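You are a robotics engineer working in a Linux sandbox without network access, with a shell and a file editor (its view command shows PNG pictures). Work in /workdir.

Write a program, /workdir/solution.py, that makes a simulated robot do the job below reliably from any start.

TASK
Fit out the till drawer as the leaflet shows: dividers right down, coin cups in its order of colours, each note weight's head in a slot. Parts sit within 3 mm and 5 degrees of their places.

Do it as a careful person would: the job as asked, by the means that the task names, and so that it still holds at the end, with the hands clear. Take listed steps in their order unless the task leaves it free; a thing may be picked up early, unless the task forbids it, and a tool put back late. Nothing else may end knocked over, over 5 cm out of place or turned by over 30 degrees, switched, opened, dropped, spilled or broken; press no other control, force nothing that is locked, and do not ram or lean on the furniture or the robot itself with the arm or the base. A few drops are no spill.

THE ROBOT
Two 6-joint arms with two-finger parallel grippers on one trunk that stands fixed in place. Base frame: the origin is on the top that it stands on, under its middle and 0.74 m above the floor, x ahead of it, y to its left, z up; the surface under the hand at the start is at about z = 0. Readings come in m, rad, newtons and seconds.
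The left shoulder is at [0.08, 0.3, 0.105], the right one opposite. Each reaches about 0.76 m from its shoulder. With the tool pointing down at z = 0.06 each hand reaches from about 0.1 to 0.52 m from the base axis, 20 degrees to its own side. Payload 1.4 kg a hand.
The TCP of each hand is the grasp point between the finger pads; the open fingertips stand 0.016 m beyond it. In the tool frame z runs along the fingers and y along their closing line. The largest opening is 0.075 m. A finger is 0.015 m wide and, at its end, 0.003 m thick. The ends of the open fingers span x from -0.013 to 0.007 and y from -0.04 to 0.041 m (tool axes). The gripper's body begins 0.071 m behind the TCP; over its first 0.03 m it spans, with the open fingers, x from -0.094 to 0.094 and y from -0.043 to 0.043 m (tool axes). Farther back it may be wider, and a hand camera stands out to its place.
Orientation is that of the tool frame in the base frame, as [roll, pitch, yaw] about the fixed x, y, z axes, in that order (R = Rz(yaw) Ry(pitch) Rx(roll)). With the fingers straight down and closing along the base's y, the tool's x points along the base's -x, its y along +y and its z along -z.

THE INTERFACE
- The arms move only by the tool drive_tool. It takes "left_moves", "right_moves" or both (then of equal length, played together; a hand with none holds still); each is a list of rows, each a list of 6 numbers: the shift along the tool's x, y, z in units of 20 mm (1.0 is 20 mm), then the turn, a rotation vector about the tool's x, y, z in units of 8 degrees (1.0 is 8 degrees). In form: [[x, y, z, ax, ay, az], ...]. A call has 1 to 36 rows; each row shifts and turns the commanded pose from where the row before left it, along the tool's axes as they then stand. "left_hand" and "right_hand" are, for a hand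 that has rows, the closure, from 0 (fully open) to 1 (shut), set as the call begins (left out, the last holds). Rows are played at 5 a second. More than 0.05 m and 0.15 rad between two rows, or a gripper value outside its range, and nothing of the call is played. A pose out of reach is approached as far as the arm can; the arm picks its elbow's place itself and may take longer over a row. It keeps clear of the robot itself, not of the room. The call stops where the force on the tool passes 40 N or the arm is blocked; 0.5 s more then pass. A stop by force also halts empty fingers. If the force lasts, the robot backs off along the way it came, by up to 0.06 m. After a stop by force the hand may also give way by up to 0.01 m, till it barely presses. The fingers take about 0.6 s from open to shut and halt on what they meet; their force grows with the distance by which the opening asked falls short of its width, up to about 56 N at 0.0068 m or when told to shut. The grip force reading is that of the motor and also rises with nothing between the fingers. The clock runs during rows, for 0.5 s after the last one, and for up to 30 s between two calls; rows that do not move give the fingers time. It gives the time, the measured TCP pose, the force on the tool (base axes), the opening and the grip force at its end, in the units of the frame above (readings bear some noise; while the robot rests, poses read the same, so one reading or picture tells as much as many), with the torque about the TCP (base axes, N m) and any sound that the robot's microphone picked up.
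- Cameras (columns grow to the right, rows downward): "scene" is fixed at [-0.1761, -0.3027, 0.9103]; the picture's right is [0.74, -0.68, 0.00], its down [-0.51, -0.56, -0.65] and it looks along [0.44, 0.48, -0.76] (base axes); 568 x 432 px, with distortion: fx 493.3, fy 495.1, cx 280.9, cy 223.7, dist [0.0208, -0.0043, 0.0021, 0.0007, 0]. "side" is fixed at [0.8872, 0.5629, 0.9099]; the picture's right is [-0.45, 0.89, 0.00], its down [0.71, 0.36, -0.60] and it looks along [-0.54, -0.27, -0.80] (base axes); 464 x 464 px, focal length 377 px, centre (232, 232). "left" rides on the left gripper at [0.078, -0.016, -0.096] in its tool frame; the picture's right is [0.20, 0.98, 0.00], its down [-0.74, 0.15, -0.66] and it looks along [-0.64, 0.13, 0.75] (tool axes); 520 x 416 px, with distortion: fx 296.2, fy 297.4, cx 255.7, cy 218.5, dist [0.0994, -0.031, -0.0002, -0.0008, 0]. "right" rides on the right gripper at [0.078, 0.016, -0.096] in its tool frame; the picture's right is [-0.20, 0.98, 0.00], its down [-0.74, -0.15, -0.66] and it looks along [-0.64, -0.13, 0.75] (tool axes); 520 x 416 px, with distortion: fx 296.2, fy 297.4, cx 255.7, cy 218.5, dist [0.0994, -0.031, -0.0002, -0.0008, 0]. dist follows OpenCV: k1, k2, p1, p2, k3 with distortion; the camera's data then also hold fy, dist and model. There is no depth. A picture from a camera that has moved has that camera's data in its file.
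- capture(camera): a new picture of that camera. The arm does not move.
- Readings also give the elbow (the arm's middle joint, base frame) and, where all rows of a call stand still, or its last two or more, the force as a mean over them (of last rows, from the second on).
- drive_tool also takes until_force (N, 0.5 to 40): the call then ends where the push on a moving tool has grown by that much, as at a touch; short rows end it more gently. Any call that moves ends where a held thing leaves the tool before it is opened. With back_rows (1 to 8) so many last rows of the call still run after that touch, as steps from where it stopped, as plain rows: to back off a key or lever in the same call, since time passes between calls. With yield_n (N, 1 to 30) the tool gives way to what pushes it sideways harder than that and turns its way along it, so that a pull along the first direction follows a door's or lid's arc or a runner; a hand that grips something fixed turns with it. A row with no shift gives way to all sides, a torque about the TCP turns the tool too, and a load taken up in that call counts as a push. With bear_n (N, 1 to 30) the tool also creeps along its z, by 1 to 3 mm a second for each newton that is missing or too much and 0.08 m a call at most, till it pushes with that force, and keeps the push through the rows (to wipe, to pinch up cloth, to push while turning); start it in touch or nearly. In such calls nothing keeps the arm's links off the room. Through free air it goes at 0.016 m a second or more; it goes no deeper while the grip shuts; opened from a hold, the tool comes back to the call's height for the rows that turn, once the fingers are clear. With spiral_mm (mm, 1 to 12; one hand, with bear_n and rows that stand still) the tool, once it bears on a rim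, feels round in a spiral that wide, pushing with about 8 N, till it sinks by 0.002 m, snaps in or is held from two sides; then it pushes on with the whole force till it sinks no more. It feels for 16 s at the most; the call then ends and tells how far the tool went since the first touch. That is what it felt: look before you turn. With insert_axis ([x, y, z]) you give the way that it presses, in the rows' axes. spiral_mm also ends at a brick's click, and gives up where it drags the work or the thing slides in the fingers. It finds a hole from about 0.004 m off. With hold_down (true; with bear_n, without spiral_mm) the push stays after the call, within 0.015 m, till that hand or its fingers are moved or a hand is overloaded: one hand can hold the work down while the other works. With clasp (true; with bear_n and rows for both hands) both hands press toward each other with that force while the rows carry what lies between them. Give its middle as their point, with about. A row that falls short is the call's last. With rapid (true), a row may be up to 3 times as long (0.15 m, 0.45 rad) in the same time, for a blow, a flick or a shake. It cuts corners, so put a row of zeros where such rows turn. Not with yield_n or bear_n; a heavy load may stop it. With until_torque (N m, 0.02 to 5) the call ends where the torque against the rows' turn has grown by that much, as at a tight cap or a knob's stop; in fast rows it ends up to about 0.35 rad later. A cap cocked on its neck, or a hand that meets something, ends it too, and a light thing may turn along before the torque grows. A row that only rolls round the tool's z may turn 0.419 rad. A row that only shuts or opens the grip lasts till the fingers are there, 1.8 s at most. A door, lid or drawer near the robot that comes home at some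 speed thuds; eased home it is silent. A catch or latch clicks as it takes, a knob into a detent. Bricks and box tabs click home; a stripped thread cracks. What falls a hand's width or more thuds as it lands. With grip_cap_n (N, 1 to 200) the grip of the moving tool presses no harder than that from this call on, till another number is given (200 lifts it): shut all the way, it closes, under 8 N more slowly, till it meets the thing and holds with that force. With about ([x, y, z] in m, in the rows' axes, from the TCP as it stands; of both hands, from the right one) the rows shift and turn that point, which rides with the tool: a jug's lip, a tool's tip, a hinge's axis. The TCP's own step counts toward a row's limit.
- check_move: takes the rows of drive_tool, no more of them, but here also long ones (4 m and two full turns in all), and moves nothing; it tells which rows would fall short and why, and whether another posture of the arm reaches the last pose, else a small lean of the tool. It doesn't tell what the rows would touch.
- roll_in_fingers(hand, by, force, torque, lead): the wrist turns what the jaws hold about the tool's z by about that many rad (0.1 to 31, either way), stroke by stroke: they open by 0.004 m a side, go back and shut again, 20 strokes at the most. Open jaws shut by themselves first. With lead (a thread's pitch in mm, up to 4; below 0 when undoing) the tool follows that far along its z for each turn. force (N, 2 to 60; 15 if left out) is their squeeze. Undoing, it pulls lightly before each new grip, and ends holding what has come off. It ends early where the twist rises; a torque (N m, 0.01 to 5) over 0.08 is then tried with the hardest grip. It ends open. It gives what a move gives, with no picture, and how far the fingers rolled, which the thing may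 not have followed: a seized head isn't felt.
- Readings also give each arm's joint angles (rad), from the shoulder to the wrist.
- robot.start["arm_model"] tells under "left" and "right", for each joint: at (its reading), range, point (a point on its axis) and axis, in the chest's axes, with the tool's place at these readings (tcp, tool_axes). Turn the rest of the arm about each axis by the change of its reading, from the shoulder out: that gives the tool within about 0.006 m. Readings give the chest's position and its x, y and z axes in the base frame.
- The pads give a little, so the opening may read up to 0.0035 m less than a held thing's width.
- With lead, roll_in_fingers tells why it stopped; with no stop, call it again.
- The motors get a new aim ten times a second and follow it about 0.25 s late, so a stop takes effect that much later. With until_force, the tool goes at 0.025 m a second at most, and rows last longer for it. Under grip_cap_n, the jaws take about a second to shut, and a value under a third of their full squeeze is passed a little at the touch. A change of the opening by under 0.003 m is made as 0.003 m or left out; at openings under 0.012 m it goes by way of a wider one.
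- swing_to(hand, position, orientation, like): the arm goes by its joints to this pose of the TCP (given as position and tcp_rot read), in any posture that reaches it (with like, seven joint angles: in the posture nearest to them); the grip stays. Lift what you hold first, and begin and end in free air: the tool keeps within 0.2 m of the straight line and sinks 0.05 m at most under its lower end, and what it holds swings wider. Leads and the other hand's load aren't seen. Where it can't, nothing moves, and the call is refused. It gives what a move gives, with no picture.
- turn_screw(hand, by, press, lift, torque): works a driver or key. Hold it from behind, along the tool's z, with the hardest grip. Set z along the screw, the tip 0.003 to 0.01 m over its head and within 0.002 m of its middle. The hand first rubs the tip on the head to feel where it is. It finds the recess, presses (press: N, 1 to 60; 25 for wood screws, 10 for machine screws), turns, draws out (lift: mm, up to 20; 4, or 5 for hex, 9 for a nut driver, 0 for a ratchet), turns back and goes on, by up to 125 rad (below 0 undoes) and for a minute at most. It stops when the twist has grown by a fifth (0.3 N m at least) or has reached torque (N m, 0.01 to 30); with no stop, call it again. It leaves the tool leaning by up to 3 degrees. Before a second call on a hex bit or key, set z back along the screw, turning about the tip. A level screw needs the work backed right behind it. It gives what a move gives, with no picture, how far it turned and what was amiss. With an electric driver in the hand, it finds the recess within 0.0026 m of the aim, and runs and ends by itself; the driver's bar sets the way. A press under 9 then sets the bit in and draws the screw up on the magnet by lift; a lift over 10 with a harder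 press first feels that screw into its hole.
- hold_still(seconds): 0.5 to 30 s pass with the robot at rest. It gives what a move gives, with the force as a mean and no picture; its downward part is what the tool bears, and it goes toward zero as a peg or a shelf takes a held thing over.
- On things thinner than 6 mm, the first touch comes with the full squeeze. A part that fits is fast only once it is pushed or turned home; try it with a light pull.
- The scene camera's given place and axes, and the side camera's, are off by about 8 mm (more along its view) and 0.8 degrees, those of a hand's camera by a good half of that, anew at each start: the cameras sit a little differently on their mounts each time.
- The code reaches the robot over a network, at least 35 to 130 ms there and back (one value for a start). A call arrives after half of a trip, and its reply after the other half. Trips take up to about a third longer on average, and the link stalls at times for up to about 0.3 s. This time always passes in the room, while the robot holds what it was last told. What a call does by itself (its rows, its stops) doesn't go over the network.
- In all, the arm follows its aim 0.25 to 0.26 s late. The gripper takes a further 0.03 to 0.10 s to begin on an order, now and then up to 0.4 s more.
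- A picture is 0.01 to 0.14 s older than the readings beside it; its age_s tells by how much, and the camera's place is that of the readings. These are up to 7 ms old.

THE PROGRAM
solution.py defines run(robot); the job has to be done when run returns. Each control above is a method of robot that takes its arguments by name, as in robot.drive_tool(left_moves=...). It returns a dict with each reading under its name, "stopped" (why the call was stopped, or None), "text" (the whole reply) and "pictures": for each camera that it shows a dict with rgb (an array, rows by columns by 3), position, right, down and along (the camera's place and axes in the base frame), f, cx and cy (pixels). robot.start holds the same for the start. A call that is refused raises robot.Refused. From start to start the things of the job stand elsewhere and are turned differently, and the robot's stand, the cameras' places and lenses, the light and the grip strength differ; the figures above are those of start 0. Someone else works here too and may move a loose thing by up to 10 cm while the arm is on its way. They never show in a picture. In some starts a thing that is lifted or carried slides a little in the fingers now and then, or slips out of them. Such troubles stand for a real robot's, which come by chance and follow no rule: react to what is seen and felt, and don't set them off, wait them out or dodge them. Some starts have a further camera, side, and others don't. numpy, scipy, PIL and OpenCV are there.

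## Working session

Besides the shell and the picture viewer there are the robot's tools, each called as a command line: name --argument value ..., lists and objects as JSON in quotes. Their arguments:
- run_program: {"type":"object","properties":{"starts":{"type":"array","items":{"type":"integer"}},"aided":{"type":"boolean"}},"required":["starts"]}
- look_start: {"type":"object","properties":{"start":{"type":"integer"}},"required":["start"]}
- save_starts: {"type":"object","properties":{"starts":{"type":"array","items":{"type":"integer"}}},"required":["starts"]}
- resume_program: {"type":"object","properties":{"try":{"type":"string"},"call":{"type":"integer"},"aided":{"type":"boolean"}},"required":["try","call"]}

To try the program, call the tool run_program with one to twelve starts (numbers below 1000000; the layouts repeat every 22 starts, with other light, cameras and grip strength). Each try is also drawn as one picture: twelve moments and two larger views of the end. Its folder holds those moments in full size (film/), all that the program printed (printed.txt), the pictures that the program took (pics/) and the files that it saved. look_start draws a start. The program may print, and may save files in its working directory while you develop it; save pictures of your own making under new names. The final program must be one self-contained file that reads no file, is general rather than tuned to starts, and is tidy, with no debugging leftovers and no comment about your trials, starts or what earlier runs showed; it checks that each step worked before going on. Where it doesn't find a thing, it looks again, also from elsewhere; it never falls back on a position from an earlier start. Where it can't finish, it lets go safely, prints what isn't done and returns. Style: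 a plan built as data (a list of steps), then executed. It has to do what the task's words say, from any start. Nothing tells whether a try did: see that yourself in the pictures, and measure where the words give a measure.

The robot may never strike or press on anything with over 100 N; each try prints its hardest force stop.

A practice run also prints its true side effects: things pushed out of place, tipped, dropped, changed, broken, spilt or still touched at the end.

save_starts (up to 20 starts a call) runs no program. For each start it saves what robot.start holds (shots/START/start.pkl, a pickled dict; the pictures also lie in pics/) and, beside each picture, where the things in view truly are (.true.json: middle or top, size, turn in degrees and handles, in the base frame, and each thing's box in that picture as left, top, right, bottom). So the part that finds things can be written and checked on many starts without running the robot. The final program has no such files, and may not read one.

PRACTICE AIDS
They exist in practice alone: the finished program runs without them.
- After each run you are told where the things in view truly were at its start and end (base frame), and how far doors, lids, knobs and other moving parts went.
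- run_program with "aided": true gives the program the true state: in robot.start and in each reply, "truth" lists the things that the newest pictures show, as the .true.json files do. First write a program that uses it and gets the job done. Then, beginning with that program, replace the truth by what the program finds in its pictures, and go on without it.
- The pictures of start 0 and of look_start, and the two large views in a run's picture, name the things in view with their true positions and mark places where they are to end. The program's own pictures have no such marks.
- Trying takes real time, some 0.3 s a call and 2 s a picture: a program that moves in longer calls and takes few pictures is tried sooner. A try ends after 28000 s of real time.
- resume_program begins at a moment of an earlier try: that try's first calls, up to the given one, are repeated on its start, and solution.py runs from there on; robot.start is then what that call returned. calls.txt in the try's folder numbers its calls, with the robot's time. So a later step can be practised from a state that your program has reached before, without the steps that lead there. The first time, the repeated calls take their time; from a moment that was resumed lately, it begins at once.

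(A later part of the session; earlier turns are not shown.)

```bash
cd /workdir && cat src/i_grips.py src/j_scout.py
```

```text
# ---------------------------------------------------------------- choosing grips, and places to change them

RISE = 72 * MM                       # a lift that takes any thing over the drawer's rim
TABLE_HALF = 0.64                    # the table reaches at least this far to each side of the drawer's first place
HOVER = 32 * MM                      # the open fingers wait this far over their grip, clear of all things
CLEAR, TIGHT = 3 * MM, -1 * MM       # the gap wanted round the balls that enclose a hand, and the least one
Leg = namedtuple("Leg", "cost arm part grip place final taker", defaults=(None,))


class Grip(namedtuple("Grip", "pose spot rest width opening press cost")):
    """A tool pose in a thing's frame, for taking it from above while it rests in a certain way.

    The spot is where the pads touch it, with z toward where the hand comes from and y along the closing line.
    """

    def backed(self, distance):
        return lifted(self.pose, distance, self.spot[:3, 2])

    def up(self, place):
        return (place @ self.spot)[..., :3, 2]


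def grips_on(shape, spots, yaws, width, opening, tips=10, press=0, rolls=((0, 0),)):
    """The grips that leave the open fingers clear, in mm and degrees.  A spot is x, y and z, and a cost.

    The fingertips reach so far beyond the spot; for a flat thing they are pressed on, onto the table.
    """
    fingers = HAND_BALLS[:, :3] + np.outer(HAND_BALLS[:, 4], [0, opening * MM / 2, 0])
    grips = []
    for roll, (*point, cost), yaw, lean in itertools.product(rolls, spots, yaws, range(-48, 49, 8)):
        rest = lying(shape, *roll)
        spot = pose_of(rest[:3, :3].T, np.multiply(point, MM)) @ flat_pose(0, 0, yaw * DEG)
        grip = spot @ pose(turn=(0, np.pi + lean * DEG, 0)) @ pose((0, 0, (tips - 16) * MM))
        if (shape.distance(carry(grip, fingers)) - HAND_BALLS[:, 3]).min() > 2 * MM:
            grips.append(Grip(grip, spot, rest, width * MM, opening * MM, press * MM, cost + (lean / 30) ** 2))
    return grips


def along(places, height, scale):
    """Spots on a divider; they cost the more, the farther they are from its middle."""
    return [(x, 0, height, (x / scale) ** 2) for x in places]


ABOUT_X, ABOUT_Y = ((90, 0), (-90, 0)), ((0, 90), (0, -90))
GRIPS = {
    LONG: grips_on(LONG, along((-110, -60, -42, -22, 22, 42, 60, 110), 33, 60), (0, 180), 6, 24)
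    + grips_on(LONG, along((-150, -115, -55, -25, 25, 55, 115, 150), 23, 80), (0, 180), 46, 58, 1, 5, ABOUT_X),
    SHORT: grips_on(SHORT, along((-90, -75, -15, 0, 15, 30, 50, 75), 33, 50), (0, 180), 6, 24)
    + grips_on(SHORT, along((-105, -75, -15, 15, 45, 75, 105), 23, 80), (0, 180), 46, 58, 1, 5, ABOUT_X),
    CUP: grips_on(CUP, [(0, y, z, (y / 20) ** 2 + (z - 29) / 6) for y in range(-15, 16, 5) for z in (29, 35)],
                  (90, 270), 4, 24)
    + grips_on(CUP, [(x, 0, 24, 1) for x in (-6, 6)], (0, 180), 64, 75)
    + grips_on(CUP, [(x, y, 29, 2) for x in (-19, 19) for y in (-30.7, 30.7)], (0, 180), 2.6, 20)
    + grips_on(CUP, [(x, 0, 29, 2) for x in (-36.7, 36.7)], (90, 270), 2.6, 20)
    + grips_on(CUP, [(x, 0, 14, 0) for x in (-20, 0, 20)], (0, 180), 64, 75, rolls=[(180, 0)])
    + [grip for side in (1, -1) for grip in
       grips_on(CUP, [(x, 29 * side, 19, 0) for x in (-20, 0, 20)], (0, 180), 38, 52, rolls=[(90 * side, 0)])
       + grips_on(CUP, [(35 * side, y, 19, 0) for y in (-15, 0, 15)], (90, 270), 38, 52, rolls=[(0, -90 * side)])],
    WEIGHT: grips_on(WEIGHT, [(0, 0, 32, 0)], range(0, 360, 15), 12, 34)
    + grips_on(WEIGHT, [(0, y, 2.5, 0) for y in (-45, -35)], (90, 270), 5, 22, 5.5, 4, ABOUT_Y),
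}


def is_upright(grip):
    return grip.rest[2, 2] > 0.5


class Planner:
    """Finds the next move that brings a thing to its place.

    That is straight there, or by way of the table or, as for a thing that has fallen over, of the other hand.
    """

    CHANGE = 3.0                     # what putting a thing down on the way costs

    def __init__(self, room):
        self.room = room

    def strains(self, arm, places, grips):
        """For each place and grip, a cost that grows as the arm nears its limits on the way up from there."""
        tools = [np.asarray(places)[:, None] @ [grip.backed(height) for grip in grips] for height in (0, RISE)]
        margin = np.min([arm.margin(arm.chain.solve(some)) for some in tools], 0)
        return np.where(margin > 0.05, 0.15 / np.maximum(margin, 0.05), np.inf)

    def approach(self, leg, place):
        """Postures in coming down on the thing at this place."""
        return leg.arm.chain.solve(place @ [leg.grip.backed(height) for height in (0, 0.02, 0.045, RISE)])

    def gap(self, leg, place):
        """The room that the open hand has in that."""
        return self.room.clearance(leg.arm, self.approach(leg, place), leg.grip.opening,
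                                   self.room.obstacles([leg.part]), load=False, alone=True).min()

    def options(self, part, places):
        """The legs that end at one of these places, with any arm and grip that can be used there.

        Each failure with the thing adds chance to the costs, so that the next try goes another way.
        """
        legs, grips = [], [grip for grip in GRIPS[part.shape] if grip.up(places[0])[2] > 0.5]
        for arm in self.room.arms.values() if grips else []:
            costs = self.strains(arm, places, grips) + [grip.cost for grip in grips]
            costs += self.room.random.uniform(0, 2 * part.failures, costs.shape)
            legs += [Leg(costs[i, k], arm, part, grips[k], places[i], True) for i, k in np.argwhere(costs < np.inf)]
        gaps = [self.gap(leg, leg.place) for leg in legs]
        legs = [leg._replace(cost=leg.cost + 3 * max(CLEAR - gap, 0) / MM)
                for leg, gap in zip(legs, gaps) if gap > TIGHT]
        return sorted(legs, key=lambda leg: leg.cost)

    def free_spots(self, part, rest=np.eye(4)):
        """Poses on the table that leave room round the thing, and a cost for crowding."""
        middle = self.room.table_middle
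        spots = np.array([flat_pose(x, middle + y, yaw) for x, y, yaw in itertools.product(
            np.arange(0.08, 0.5, 0.025), np.arange(-TABLE_HALF, TABLE_HALF, 0.025), np.arange(0, 360, 20) * DEG)]) @ rest
        local, radii = part.balls(np.eye(4))
        middles = local @ np.swapaxes(spots[:, :3, :3], 1, 2) + spots[:, None, :3, 3]
        gaps = np.minimum(middles[..., 0] - 0.03, TABLE_HALF - np.abs(middles[..., 1] - middle)).min(1) - radii[0]
        for arm in self.room.arms.values():
            apart = np.linalg.norm(middles[..., :2] - arm.chain.base[:2], axis=-1).min(1)
            gaps = np.minimum(gaps, apart - 0.11 - radii[0])
        for shape, at in self.room.obstacles([part]):
            near = (gaps > 0.01) & (np.linalg.norm(spots[:, :3, 3] - carry(at, shape.middle), axis=1)
                                    < shape.radius + part.shape.radius + 0.1)
            apart = in_batches(lambda some: shape.distance(some).min(1), carry(inverse(at), middles[near]), 500)
            gaps[near] = np.minimum(gaps[near], apart - radii[0])
        return spots[gaps > 0.015], 0.03 / np.minimum(gaps[gaps > 0.015], 0.1)

    def resting_place(self, arm):
        """A free spot where the arm can set down what it holds."""
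        part = arm.held
        leg = Leg(0, arm, part, part.grip._replace(pose=inverse(part.local)), None, False)
        spots, crowding = self.free_spots(part, part.grip.rest)
        costs = self.strains(arm, spots, [leg.grip])[:, 0] + crowding
        for i in np.argsort(costs)[:300]:
            if costs[i] < np.inf and self.gap(leg, lifted(spots[i], leg.grip.press)) > CLEAR:
                return spots[i]
        raise Trouble(f"no place to set down the {part.name}")

    def cheapest(self, spots, legs):
        """For each spot: the least cost of using one of these legs' grips there, and that leg."""
        costs = np.hstack([self.strains(leg.arm, spots, [leg.grip]) + leg.cost for leg in legs[:80]])
        return costs.min(1), [legs[i] for i in costs.argmin(1)]

    def by_table(self, part, picks, puts):
        """Legs to a free spot from which one of the puts can go on, the best first."""
        spots, crowding = self.free_spots(part)
        (first_costs, firsts), (second_costs, seconds) = self.cheapest(spots, picks), self.cheapest(spots, puts)
        costs = first_costs + second_costs + crowding + self.CHANGE
        for i in np.argsort(costs)[:300]:
            if costs[i] < np.inf and all(self.gap(legs[i], spots[i]) > CLEAR for legs in (firsts, seconds)):
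                yield firsts[i]._replace(cost=costs[i], place=spots[i], final=False)

    def by_air(self, pick, puts):
        """Legs to a place in the air where the other hand can take the thing by an upright grip, the best first.

        The grips of the puts are preferred.
        """
        arm, random = self.room.other(pick.arm), self.room.random
        spots = np.tile(np.eye(4), (5000, 1, 1))
        spots[:, :3, :3] = Rotation.from_quat(random.normal(size=(len(spots), 4))).as_matrix()
        spots[:, :3, 3] = random.uniform((0.22, -0.12, 0.14), (0.42, 0.12, 0.3), (len(spots), 3))
        spots = spots[np.argsort(self.strains(pick.arm, spots, [pick.grip])[:, 0])[:250]]
        grips = list(filter(is_upright, GRIPS[pick.part.shape]))
        onward = [min([put.cost for put in puts if put.arm is arm and put.grip is grip] + [grip.cost + 2 * self.CHANGE])
                  for grip in grips]
        costs = pick.cost + self.strains(pick.arm, spots, [pick.grip]) + self.strains(arm, spots, grips) + onward
        for k in np.argsort(costs.min(0)):
            for i in np.argsort(costs[:, k])[:2]:
                taker = Leg(0, arm, pick.part, grips[k], spots[i], False)
                if costs[i, k] < np.inf and self.can_pass(pick, taker):
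                    yield pick._replace(cost=costs[i, k] + self.CHANGE, place=spots[i], final=False, taker=taker)

    def can_pass(self, giver, taker):
        """Whether the two arms and the thing between them keep clear of each other and of all else."""
        place, part, radii = taker.place, taker.part, 1.25 * BALL_RADII
        bodies = [leg.arm.chain.balls(self.approach(leg, place), leg.grip.opening) for leg in (giver, taker)]
        return (all(ball_gaps(moving, radii, still[0], radii).min() > CLEAR for moving, still in (bodies, bodies[::-1]))
                and all(shape.distance(carry(inverse(at), part.balls(place)[0])).min() > 0.06
                        for shape, at in self.room.obstacles([part]) + [(LOW, np.eye(4))])
                and min(self.gap(giver, place), self.gap(taker, place)) > ROOMY)

    def next_leg(self, part, goals):
        """The first leg of the best way to one of the goals, with the cost of the whole way, or None."""
        picks = [Leg(0, arm, part, part.grip, part.pose, True) for arm in self.room.arms.values() if arm.held is part]
        picks, entries = picks or self.options(part, [part.pose]), [poses_on(way) for way in ways_into(part.shape)]
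        puts = [put for put in self.options(part, goals) if any(
            put.arm.margin(put.arm.chain.solve(put.place @ entry @ put.grip.pose)).min() > 0.04 for entry in entries)]
        upright = [pick for pick in picks if is_upright(pick.grip)]
        ways = [put._replace(cost=pick.cost + put.cost - put.grip.cost) for pick in upright for put in puts
                if pick.arm is put.arm and pick.grip is put.grip]
        if upright and puts and all(way.cost > 2 * self.CHANGE for way in ways):
            ways += itertools.islice(self.by_table(part, upright, puts), 1)
        if not ways:
            givers = [pick for pick in picks
                      if not is_upright(pick.grip) or any(put.arm is not pick.arm for put in puts)]
            ways += itertools.islice(filter(None, (next(self.by_air(pick, puts), None) for pick in givers[:30])), 4)
        return min(ways, key=lambda way: way.cost, default=None)


# ---------------------------------------------------------------- finding the things

class Scout:
    """Moves the hand cameras about to find things and to check on them."""

    def __init__(self, room, eyes):
        self.room, self.eyes = room, eyes
        self.hints = []

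    def missing(self):
        return [part for part in self.room.parts if not part.known and not isinstance(part.parent, Part)]

    def scan(self, name, enough):
        """Takes a picture and seeks all missing things in it.  Doubtful finds are kept as hints."""
        view = self.eyes.take(name)
        self.eyes.track(view)
        failed = set()
        for part in self.missing():
            if part.name not in failed:
                found = self.eyes.search(view, part, enough)
                if not part.known:
                    failed.add(part.name)
                    if found.quality > FAINT:
                        self.hints.append((found, part.name))

    def sweep(self):
        """Swings each hand camera over its side of the table, then asks the fixed cameras."""
        for arm in self.room.arms.values():
            self.room.park(arm)
        for arm in self.room.arms.values():
            for bearing in BEARINGS:
                self.room.travel(arm, raised(bearing))
                self.scan(arm.hand, SURE)
            self.room.park(arm)
        for name in self.eyes.cameras:
            if name not in HANDS:
                self.scan(name, SURE + 0.06)

    def follow_hints(self):
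        hints, self.hints = sorted(self.hints, key=lambda hint: -hint[0].quality)[:12], []
        for found, name in hints:
            part = next((part for part in self.missing() if part.name == name), None)
            if part is not None:
                part.put(found.pose, sigmas_of([15, 15, 1], [0.3, 0.3, 8]))
                if not self.room.has_space_for(part) or not self.inspect(part, anew=True):
                    part.forget()

    def comb(self, wanted):
        """Looks over the table patch by patch, from close by, till the wanted things are found."""
        for x, y in itertools.product((0.6, 0.4, 0.2), (0, 0.25, -0.25, 0.5, -0.5)):
            if all(part.known for part in wanted):
                return
            patch = np.array(list(itertools.product((x - 0.1, x + 0.1), (y - 0.12, y + 0.12), (0, 0.1))))
            for arm in itertools.islice(self.views_of(patch, (0.3, 0.55)), 1):
                self.scan(arm.hand, SURE)
            self.follow_hints()

    def find(self, wanted):
        """Makes sure that it is known where these things are."""
        for seek in (self.sweep, lambda: self.comb(wanted)) * 2:
            if not all(part.known for part in wanted):
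                seek()
                self.follow_hints()
                self.room.surveyed = self.room.leaflet.known
        for part in wanted:
            if not part.known:
                raise Hopeless(f"the {part.name} was not found")

    def views_of(self, points, distances, subject=None, visited=None):
        """Brings a free hand's camera to one good view of the points after another, each from elsewhere."""
        arms = sorted(self.room.arms.values(), key=lambda arm: np.linalg.norm(arm.chain.base - points.mean(0)))
        visited = [] if visited is None else visited
        for arm in (arm for arm in arms if arm.held is None):
            self.room.park(self.room.other(arm))
            for posture in self.room.vantages(arm, points, distances, subject):
                eye = carry(arm.chain.tool(posture), arm.camera.local[:3, 3])
                if all(np.linalg.norm(eye - other) > 0.4 * distances[0] for other in visited):
                    visited.append(eye)
                    try:
                        self.room.travel(arm, posture, 0)
                    except Trouble:
                        continue
                    yield arm

    def looks_at(self, part):
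        """Two views of a thing from close by, each with whether the thing is in its place."""
        distances = (0.27, 0.55) if part.shape.radius > 0.1 else (0.19, 0.4)
        for arm in itertools.islice(self.views_of(part.corners, distances, part), 2):
            view = self.eyes.take(arm.hand)
            yield view, is_good(self.eyes.track(view)[part])

    def tell_ends(self, view, part):
        """Settles which way round a thing is.  Notches, or a tipped cup's opening, do not show from all sides."""
        more = (other for other, _ in self.looks_at(part)) if part.shape is SHORT or part.tipped else []
        self.eyes.turn_right(itertools.chain([view], more), part)

    def inspect(self, part, anew=False):
        """Looks at a thing and seeks it there if it is not in its place.  Tells whether it is seen."""
        for view, in_place in self.looks_at(part):
            if in_place and not anew or self.eyes.search(view, part, LIKELY).quality >= LIKELY:
                self.tell_ends(view, part)
                return True
        return False

    def seek_fallen(self, part):
        """Seeks a thing around where it was, lying in any way, till two views agree.  Tells whether they did.

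        In doubt, a short divider points as it did before.
        """
        last, pointed = part.middle * [1, 1, 0], part.pose[:3, 0]
        reach, finds, visited = 0.7 * part.shape.radius + 0.06, [], []
        patch = np.array(list(itertools.product((-reach, 0, reach), (-reach, 0, reach), (0.03,))))
        patches = [last, last, *(last + 0.15 * turns(2, np.arange(6) * 2.4)[..., 0])]
        part.forget()
        for _ in range(14):
            if not finds and not patches:
                break
            around = finds[0].pose[:3, 3] if finds else patches.pop(0)
            points = carry(finds[0].pose, part.balls(np.eye(4))[0] * 1.2) if finds else around + patch
            distances = (0.19, 0.45) if finds and part.shape.radius < 0.1 else (0.28, 0.55)
            arm = next(self.views_of(points, distances, visited=visited), None)
            if arm is None:
                finds = finds[1:]
                continue
            view = self.eyes.take(arm.hand)
            self.eyes.track(view)
            again = [self.eyes.try_guess(view, part, find) for find in finds]
            fresh = [self.eyes.try_guess(view, part, guess) for guess in self.eyes.guess_fallen(view, part, around)]
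            ranked = sorted((find for find in again + fresh if find.quality > FAINT), key=lambda find: -find.quality)
            agreed = [(np.sqrt(old.quality * new.quality), old) for old, new in zip(finds, again)
                      if ranked and new.quality > max(ranked[0].quality - 0.08, FAINT)]
            quality, guess = max(agreed, key=lambda pair: pair[0], default=(0, None))
            if quality >= LIKELY:
                self.eyes.try_guess(view, part, guess, keep=True)
                if part.shape is SHORT and part.pose[:3, 0] @ pointed < 0:
                    part.shift(HALF_TURN)
                self.tell_ends(view, part)
                return True
            finds = ranked[:8]
        return False

    def locate(self, part):
        """Makes sure of where a thing is: by a close look or, failing that, by a new search."""
        if not (part.known and not part.fallen and self.inspect(part)):
            part.fallen = part.known and part.shape in RESTS and self.seek_fallen(part)
            if not part.fallen:
                part.forget()
                self.find([part])
                self.inspect(part)
            elif (np.abs(part.seen_from(self.room.drawer)[:2, 3]) < DRAWER.bounds[:2, 1]).all():
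                part.attach(self.room.drawer)
        for member in self.room.family(part):
            member.inspected, member.doubted = True, False

    def read_leaflet(self):
        """The colours of the cups in the leaflet's plan, from left to right."""
        leaflet = self.room.leaflet
        spots = np.array(PLAN_CUPS)[:, None] + [(x * MM, 0, z * MM) for x in (-8, -5, 5, 8) for z in (-5, 0, 5)]
        matches = np.zeros((4, 4))
        for arm in self.views_of(carry(leaflet.pose, leaflet.shape.boxes[1].T), (0.25, 0.5), leaflet):
            view = self.eyes.take(arm.hand)
            seen = is_good(self.eyes.track(view)[leaflet])
            pixels = view.project(carry(leaflet.seen_from(view.camera), spots))
            if seen and view.inside(pixels).all():
                matches += [sample(view.paint(colour), pixels).mean(1) for colour in CUP_COLOURS]
                ranked = sorted((matches[order, range(4)].sum(), order) for order in itertools.permutations(range(4)))
                if ranked[-1][0] > ranked[-2][0] + 0.4:
                    return [CUP_COLOURS[i] for i in ranked[-1][1]]
        raise Trouble("the leaflet could not be read")
```

```bash
cd /workdir && cat src/k_hands.py src/l_job.py src/hw_ways.py
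```

```text
# ---------------------------------------------------------------- taking, fitting in and letting go

class Hands:
    """Works with one hand while the other one's camera watches."""

    def __init__(self, room, eyes, scout):
        self.room, self.eyes, self.scout = room, eyes, scout

    def grasp(self, leg):
        """Comes down on a thing, correcting the aim by the hand's own camera, and shuts the fingers on it."""
        arm, part, grip = leg.arm, leg.part, leg.grip
        self.room.travel(arm, arm.chain.solve(part.pose @ grip.backed(RISE)), grip.opening)
        planned, up = part.pose, grip.up(part.pose)
        for turn in range(4):
            seen = self.eyes.watch([arm], [part])
            if turn > 0 and not seen or not is_near(planned, part.pose, sigmas_of(15, 10)):
                part.doubted = True
                arm.rise(RISE - HOVER, up)
                raise Trouble(f"the {part.name} is not where it was")
            above = part.pose @ grip.backed(HOVER)
            if turn > 0 and np.linalg.norm(np.cross((above - arm.tool.pose)[:3, 3], up)) < 2 * MM:
                break
            arm.settle(above)
        up = grip.up(part.pose)
        arm.glide([lifted(arm.tool.pose, (part.pose @ grip.pose - arm.tool.pose)[:3, 3] @ up - grip.press, up)], EASY)
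        arm.set_fingers(0)
        if abs(arm.opening + 1 * MM - grip.width) > min(2.5 * MM, grip.width / 2):
            part.doubted = True
            self.withdraw(arm, grip.opening, up)
            raise Trouble(f"the fingers did not get the {part.name}")
        spin = 30 if len(part.shape.posts) else 0.3
        part.attach(arm.tool)
        part.loosen(sigmas_of([1, 6, 1], [4, 1, 5]), grip.spot)
        part.expect(inverse(grip.pose), sigmas_of([50, 0.2, 50], [0.3, 30, spin]), grip.spot)
        if not arm.has_gripped:                 # only a held thing shows where the fingers are to the camera
            arm.camera.loosen(sigmas_of(3, 0))
        arm.held, arm.has_gripped, part.grip, part.fallen = part, True, grip, False

    def pick(self, leg):
        from_drawer = leg.part.parent is self.room.drawer
        self.room.park(self.room.other(leg.arm))
        self.grasp(leg)
        leg.arm.glide([lifted(leg.arm.tool.pose, height) for height in (20 * MM, RISE)], BRISK)
        if from_drawer:
            self.lift_clear(leg.arm)

    def lift_clear(self, arm):
        """Raises the held thing till all of it is seen to be over the drawer's rim; it may turn as it comes free."""
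        for _ in range(4):
            self.check(arm)
            short_by = RIM + 12 * MM - arm.held.corners[:, 2].min()
            if short_by < 6 * MM or not arm.rise(short_by):
                return

    def hand_over(self, giver, taker):
        """Holds a thing out at the place of the other hand's leg, and lets go once that hand has it."""
        part, grip = giver.held, giver.held.grip
        self.room.travel(giver, giver.chain.solve(taker.place @ grip.pose))
        self.check(giver)
        giver.settle(self.tool_for(giver, taker.place))
        self.check(giver)
        self.grasp(taker)
        giver.held = None
        self.withdraw(giver, grip.opening, grip.up(part.pose))
        self.room.park(giver)
        self.check(taker.arm)

    def withdraw(self, arm, opening, up=UP):
        arm.relax()
        arm.set_fingers(opening)
        arm.rise(RISE - 10 * MM, up)

    def let_go(self, arm, parent, place):
        """Opens the fingers and rises.  The thing is then taken to rest as it would at this place in the parent."""
        part, grip = arm.held, arm.held.grip
        part.attach(parent)
        part.loosen(sigmas_of([1, 1, 5], [3, 3, 1]), inverse(grip.rest))
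        part.expect(place, sigmas_of([50, 50, 1], [1, 1, 30]), inverse(grip.rest))
        arm.held = part.grip = None
        self.withdraw(arm, min(grip.width + 14 * MM, FULL_OPENING))
        part.doubted = part not in self.eyes.watch([arm, self.room.other(arm)], [self.room.drawer, part])

    def tool_for(self, arm, place):
        return place @ inverse(arm.held.local)

    def bring(self, arm, place):
        """Carries the held thing over a place, and brings the other hand's camera to see it there."""
        watcher, part = self.room.other(arm), arm.held
        self.room.travel(arm, arm.chain.solve(self.tool_for(arm, lifted(place, RISE + 5 * MM))))
        down = arm.chain.solve(self.tool_for(arm, place))
        avoid = [np.concatenate(both) for both in zip(self.room.body(arm), self.room.body(arm, down))]
        points = carry(lifted(place, OVER * MM), part.balls(np.eye(4))[0])
        for posture in self.room.vantages(watcher, points, (0.2, 0.55), None, avoid)[::10]:
            try:
                self.room.travel(watcher, posture)
                break
            except Trouble:
                continue

    def check(self, arm):
        """Measures the drawer and the held thing.  Gives those that were seen."""
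        arm.held.jog(0.15)
        arm.tool.strain()
        self.room.drawer.jog(0.15)
        return self.eyes.watch([arm, self.room.other(arm)], [self.room.drawer, arm.held])

    def misses(self, arm, seat, way, wanted=np.eye(4)):
        """How far the held thing's points are from where they would be at the wanted pose, in millimetres."""
        place = inverse(seat) @ arm.held.seen_from(self.room.drawer)
        return carry(place - wanted, np.multiply(way.probes, MM)) / MM

    def ease(self, arm, seat, way):
        """How far the arm stays from its limits on this way; below zero if the hand would touch something."""
        postures = arm.chain.solve(self.tool_for(arm, self.room.drawer.pose @ seat @ poses_on(way)))
        margin = arm.margin(postures).min()
        if margin > 0 and self.room.clearance(arm, postures[-2:], load=False, alone=True).min() < 3 * TIGHT:
            return -1
        return margin

    def hover(self, arm, seat, way):
        arm.take_command()
        for _ in range(5):
            arm.settle(self.tool_for(arm, self.room.drawer.pose @ seat @ way.hover))
            self.check(arm)
            if (np.abs(self.misses(arm, seat, way, way.hover)) < way.leeway).all():
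                return

    def go_through(self, arm, seat, way):
        """Plays the stages.  Tells whether all of them worked."""
        for stage in way.stages:
            for _ in range(stage.tries):
                arm.glide(self.tool_for(arm, self.room.drawer.pose @ seat @ stage.path), stage.pace)
                self.check(arm)
                misses = self.misses(arm, seat, way)
                worked = misses[:, 2].max() < stage.below
                if worked and (np.abs(misses[:, :2]) < stage.leeway).all() or np.ptp(misses[:, 2]) > 12:
                    break
            if not worked:
                return False
        return True

    def insert(self, arm, seat):
        part, drawer = arm.held, self.room.drawer
        for _ in range(3):
            planned = drawer.pose
            self.bring(arm, planned @ seat)
            if drawer not in self.check(arm):
                self.scout.locate(drawer)
            elif is_near(planned, drawer.pose, sigmas_of(15, 5)):
                break
        else:
            raise Trouble("the drawer is not seen")
        for turn in range(6):
            rated = [(self.ease(arm, seat, way), way) for way in ways_into(part.shape, seat)]
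            easiest = max(ease for ease, _ in rated)
            ways = [way for ease, way in sorted(rated, key=lambda pair: pair[0] < 0.6 * easiest) if ease > 0.02]
            if not ways:
                raise Trouble(f"the {part.name} cannot be fitted with this grip")
            way = ways[turn % len(ways)]
            self.hover(arm, seat, way)
            if self.go_through(arm, seat, way):
                return self.let_go(arm, drawer, seat)
            self.lift_clear(arm)
        raise Trouble(f"the {part.name} did not go in")

    def set_down(self, arm, place):
        self.bring(arm, place)
        self.check(arm)
        for height in (10 * MM, 5 * MM):
            arm.settle(self.tool_for(arm, lifted(place, height)))
            self.check(arm)
        arm.glide([lifted(arm.tool.pose, (place - arm.held.pose)[2, 3] - 2 * MM)], SLOW)
        self.check(arm)
        self.let_go(arm, None, place)

    def lower_and_leave(self, arm):
        """Lowers the held thing onto whatever is under it, and lets it go there."""
        part = arm.held
        arm.glide([lifted(arm.tool.pose, -part.corners[:, 2].min())], EASY, until_force=8)
        arm.held = None
        self.withdraw(arm, part.grip.opening)


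# ---------------------------------------------------------------- the job

Step = namedtuple("Step", "title places")            # places: for each thing of the step, the seats that it may take

# How far off a seated thing may seem.  Walls keep all but the long divider and the weights within a millimetre.
TOLERANCES = {LONG: sigmas_of([1.3, 5, 3], [6, 1.5, 3]), SHORT: sigmas_of([3.5, 5, 3], [6, 2, 3]),
              CUP: sigmas_of([3.5, 3.5, 3], 4), WEIGHT: sigmas_of([2.3, 3, 3], 3.5)}


def make_plan(room, colours):
    """The leaflet's steps, in its order."""
    return [Step("the long divider", {room.dividers[0]: [LONG_SEAT]}),
            Step("the short dividers", {divider: SHORT_SEATS for divider in room.dividers[1:]}),
            Step("the coin cups", {room.cups[colour]: [seat] for colour, seat in zip(colours, CUP_SEATS)}),
            Step("the note weights", {weight: WEIGHT_SEATS for weight in room.weights})]


def ways_round(part, seat):
    """The poses in which a thing fills its seat: some are the same from both ends."""
    return [seat, seat @ HALF_TURN] if part.shape in (LONG, CUP) else [seat]


class Fitter:
    """Carries out the steps, checks each one and recovers from what goes wrong."""

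    def __init__(self, robot):
        self.room = Room(robot)
        self.eyes = Eyes(robot, self.room)
        self.scout = Scout(self.room, self.eyes)
        self.hands = Hands(self.room, self.eyes, self.scout)
        self.planner = Planner(self.room)

    def sits_in(self, part, seat):
        if not part.known or part.parent is not self.room.drawer:
            return False
        tolerance = TOLERANCES[part.shape]
        return any(is_near(place, part.local, tolerance) for place in ways_round(part, seat))

    def open_places(self, step):
        """The things of the step that are not yet in place, each with the seats that are still free."""
        return {part: [seat for seat in seats if not any(self.sits_in(other, seat) for other in step.places)]
                for part, seats in step.places.items() if not any(self.sits_in(part, seat) for seat in seats)}

    def advance(self, places):
        """Makes the easiest move that brings one of these things nearer to its seat."""
        drawer = self.room.drawer
        places = {part: seats for part, seats in places.items() if part.grip} or places
        legs = [self.planner.next_leg(part, [drawer.pose @ place for seat in seats for place in ways_round(part, seat)])
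                for part, seats in places.items()]
        if not any(legs):
            for part in places:
                part.doubted = True
            raise Trouble("no hand can make the next move")
        leg = min(filter(None, legs), key=lambda leg: (not leg.part.fallen, leg.cost))
        if not leg.part.inspected:
            return self.scout.locate(leg.part)
        seat = inverse(drawer.pose) @ leg.place
        try:
            if leg.arm.held is None:
                self.hands.pick(leg)
            if leg.final:
                self.hands.insert(leg.arm, seat)
            elif leg.taker:
                self.hands.hand_over(leg.arm, leg.taker)
            else:
                self.hands.set_down(leg.arm, leg.place)
        except Trouble:
            leg.part.failures += 1
            raise

    def put_away(self):
        """Sets down on the table whatever a hand still holds."""
        for arm in self.room.arms.values():
            part = arm.held
            if part is not None:
                self.hands.lift_clear(arm)
                self.room.park(self.room.other(arm))
                self.hands.set_down(arm, self.planner.resting_place(arm))
                part.doubted = True

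    def clear_doubts(self):
        for part in self.room.parts:
            if part.doubted and part.parent is self.room.rack:
                self.scout.locate(self.room.rack)
            if part.doubted:
                self.scout.locate(part)

    def prepare(self):
        """Finds all things and reads the leaflet.  Gives the plan."""
        self.scout.find(self.room.parts)
        plan = make_plan(self.room, self.scout.read_leaflet())
        for part in (self.room.drawer, self.room.rack):
            self.scout.locate(part)
        self.room.table_middle = self.room.drawer.middle[1]
        return plan

    def carry_out(self, step):
        self.put_away()
        for _ in range(10 * len(step.places)):
            self.clear_doubts()
            if not self.open_places(step):
                return
            self.advance(self.open_places(step))
        raise Hopeless("the things did not stay in their places")

    def finish(self):
        """Leaves both hands empty and raised, whatever has happened."""
        with contextlib.suppress(Trouble):
            self.put_away()
        for arm in self.room.arms.values():
            with contextlib.suppress(Trouble):
                if arm.held is not None:
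                    self.hands.lower_and_leave(arm)
            with contextlib.suppress(Trouble):
                self.room.park(arm)


def persist(title, action, *arguments):
    """Does something, and begins again where it goes wrong."""
    for _ in range(12):
        try:
            return action(*arguments)
        except Hopeless:
            raise
        except Trouble as trouble:
            print(f"{title}: {trouble}; trying again")
    raise Hopeless("too many tries failed")


def run(robot):
    fitter = Fitter(robot)
    left = ["all of it"]
    try:
        plan = persist("looking round", fitter.prepare)
        for index, step in enumerate(plan):
            left = [step.title for step in plan[index:]]
            persist(step.title, fitter.carry_out, step)
        print("The drawer is fitted out.")
    except Hopeless as trouble:
        print(f"Not done: {', '.join(left)} ({trouble}).")
    fitter.finish()


# ---------------------------------------------------------------- the ways into the seats

# A way has points of the thing to watch, the pose where it hovers, how far the points may be off there, and stages.
# A stage has a path, which should bring the points below a height and within a leeway, in so many tries.
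# All is against the seat, in millimetres and degrees.  The soft arm lags far behind a thing that it drags,
# so a path that ends at a stop leads well beyond it.
Way = namedtuple("Way", "probes hover leeway stages")
Stage = namedtuple("Stage", "path pace below tries leeway", defaults=(1, np.inf))
OVER = (RIM - FLOOR) / MM


def spot(x=0.0, y=0.0, z=0.0, about_x=0.0, about_y=0.0):
    return pose(np.multiply((x, y, z), MM), np.multiply((about_x, about_y, 0), DEG))


def divider_way(half, side, last_stages):
    """Leaning, the divider dips one lower edge into its grooves, is drawn against their walls and set upright.

    It goes only a little way in before the next look, for one end left on the rim twists it in the fingers.
    """
    lean = -9 * side
    touch = spot(0, -2.5 * side, OVER - 4.5, lean)
    enter = [spot(0, 18 * side, OVER - 10, lean), spot(0, 4 * side, OVER - 12), spot(z=OVER - 13)]
    return Way([(half, 0, 0), (-half, 0, 0)], lifted(touch, 9.5 * MM), (0.9, 1.5, 2.5),
               [Stage([touch, *enter], SLOW, OVER - 6), *last_stages])


def long_way(side):
    """The long divider ends well centred, for its notches must meet the short ones."""
    return divider_way(169, side, [Stage([spot(z=3)], EASY, 8, 6, (0.7, np.inf))])


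def short_way(side):
    """Half way down, the short divider is drawn to and fro till its notch takes the long one."""
    return divider_way(116, side, [Stage([spot(z=26)], EASY, 32),
                                   Stage([spot(x * side, 0, 17) for x in (0, 16, -16, 0)], SLOW, 21, 4),
                                   Stage([spot(z=0)], EASY, 6, 2)])


def cup_way(side, front):
    """Tipped, the cup dips one corner into its pocket, is drawn into the pocket's corner and set level."""
    tip = (3.5 * front, 3 * side)
    enter = [spot(-3 * side, 3.5 * front, 44, *tip), spot(8 * side, -8 * front, 44, *tip),
             spot(3 * side, -3 * front, 40), spot(z=34)]
    return Way(CUP.corners[::2] / MM, spot(-3 * side, 3.5 * front, OVER + 7, *tip), (2, 2, 3),
               [Stage(enter, EASY, 42), Stage([spot(z=1)], EASY, 6, 2)])


def weight_way(x, y):
    """The weight's head goes straight down its slot, aimed this much aside."""
    return Way([(0, 52, 0), (0, -10, 0)], spot(x, y, OVER + 6), (0.9, 0.9, 3),
               [Stage([spot(x, y, OVER - 12)], SLOW, OVER - 6), Stage([spot(x, y, OVER - 26)], EASY, OVER - 19),
                Stage([spot(x / 2, y / 2, 2)], EASY, 9, 5, (1.7, 2))])


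def poses_on(way):
    return np.array([lifted(way.hover, 6 * MM), way.hover, *way.stages[0].path, spot(z=20), spot()])


def ways_into(shape, seat=np.eye(4)):
    """The ways to try, one after another.  A cup is first drawn against the front wall, the highest round it."""
    if shape is WEIGHT:
        return [weight_way(1.3 * x, 1.3 * y) for x, y in ((0, 0), (0, 0), (1, -1), (-1, -1), (1, 1), (-1, 1))]
    if shape is CUP:
        return [cup_way(side, front * np.sign(seat[1, 1])) for front in (1, -1) for side in (1, -1)]
    return [(long_way if shape is LONG else short_way)(side) for side in (1, -1)]
```

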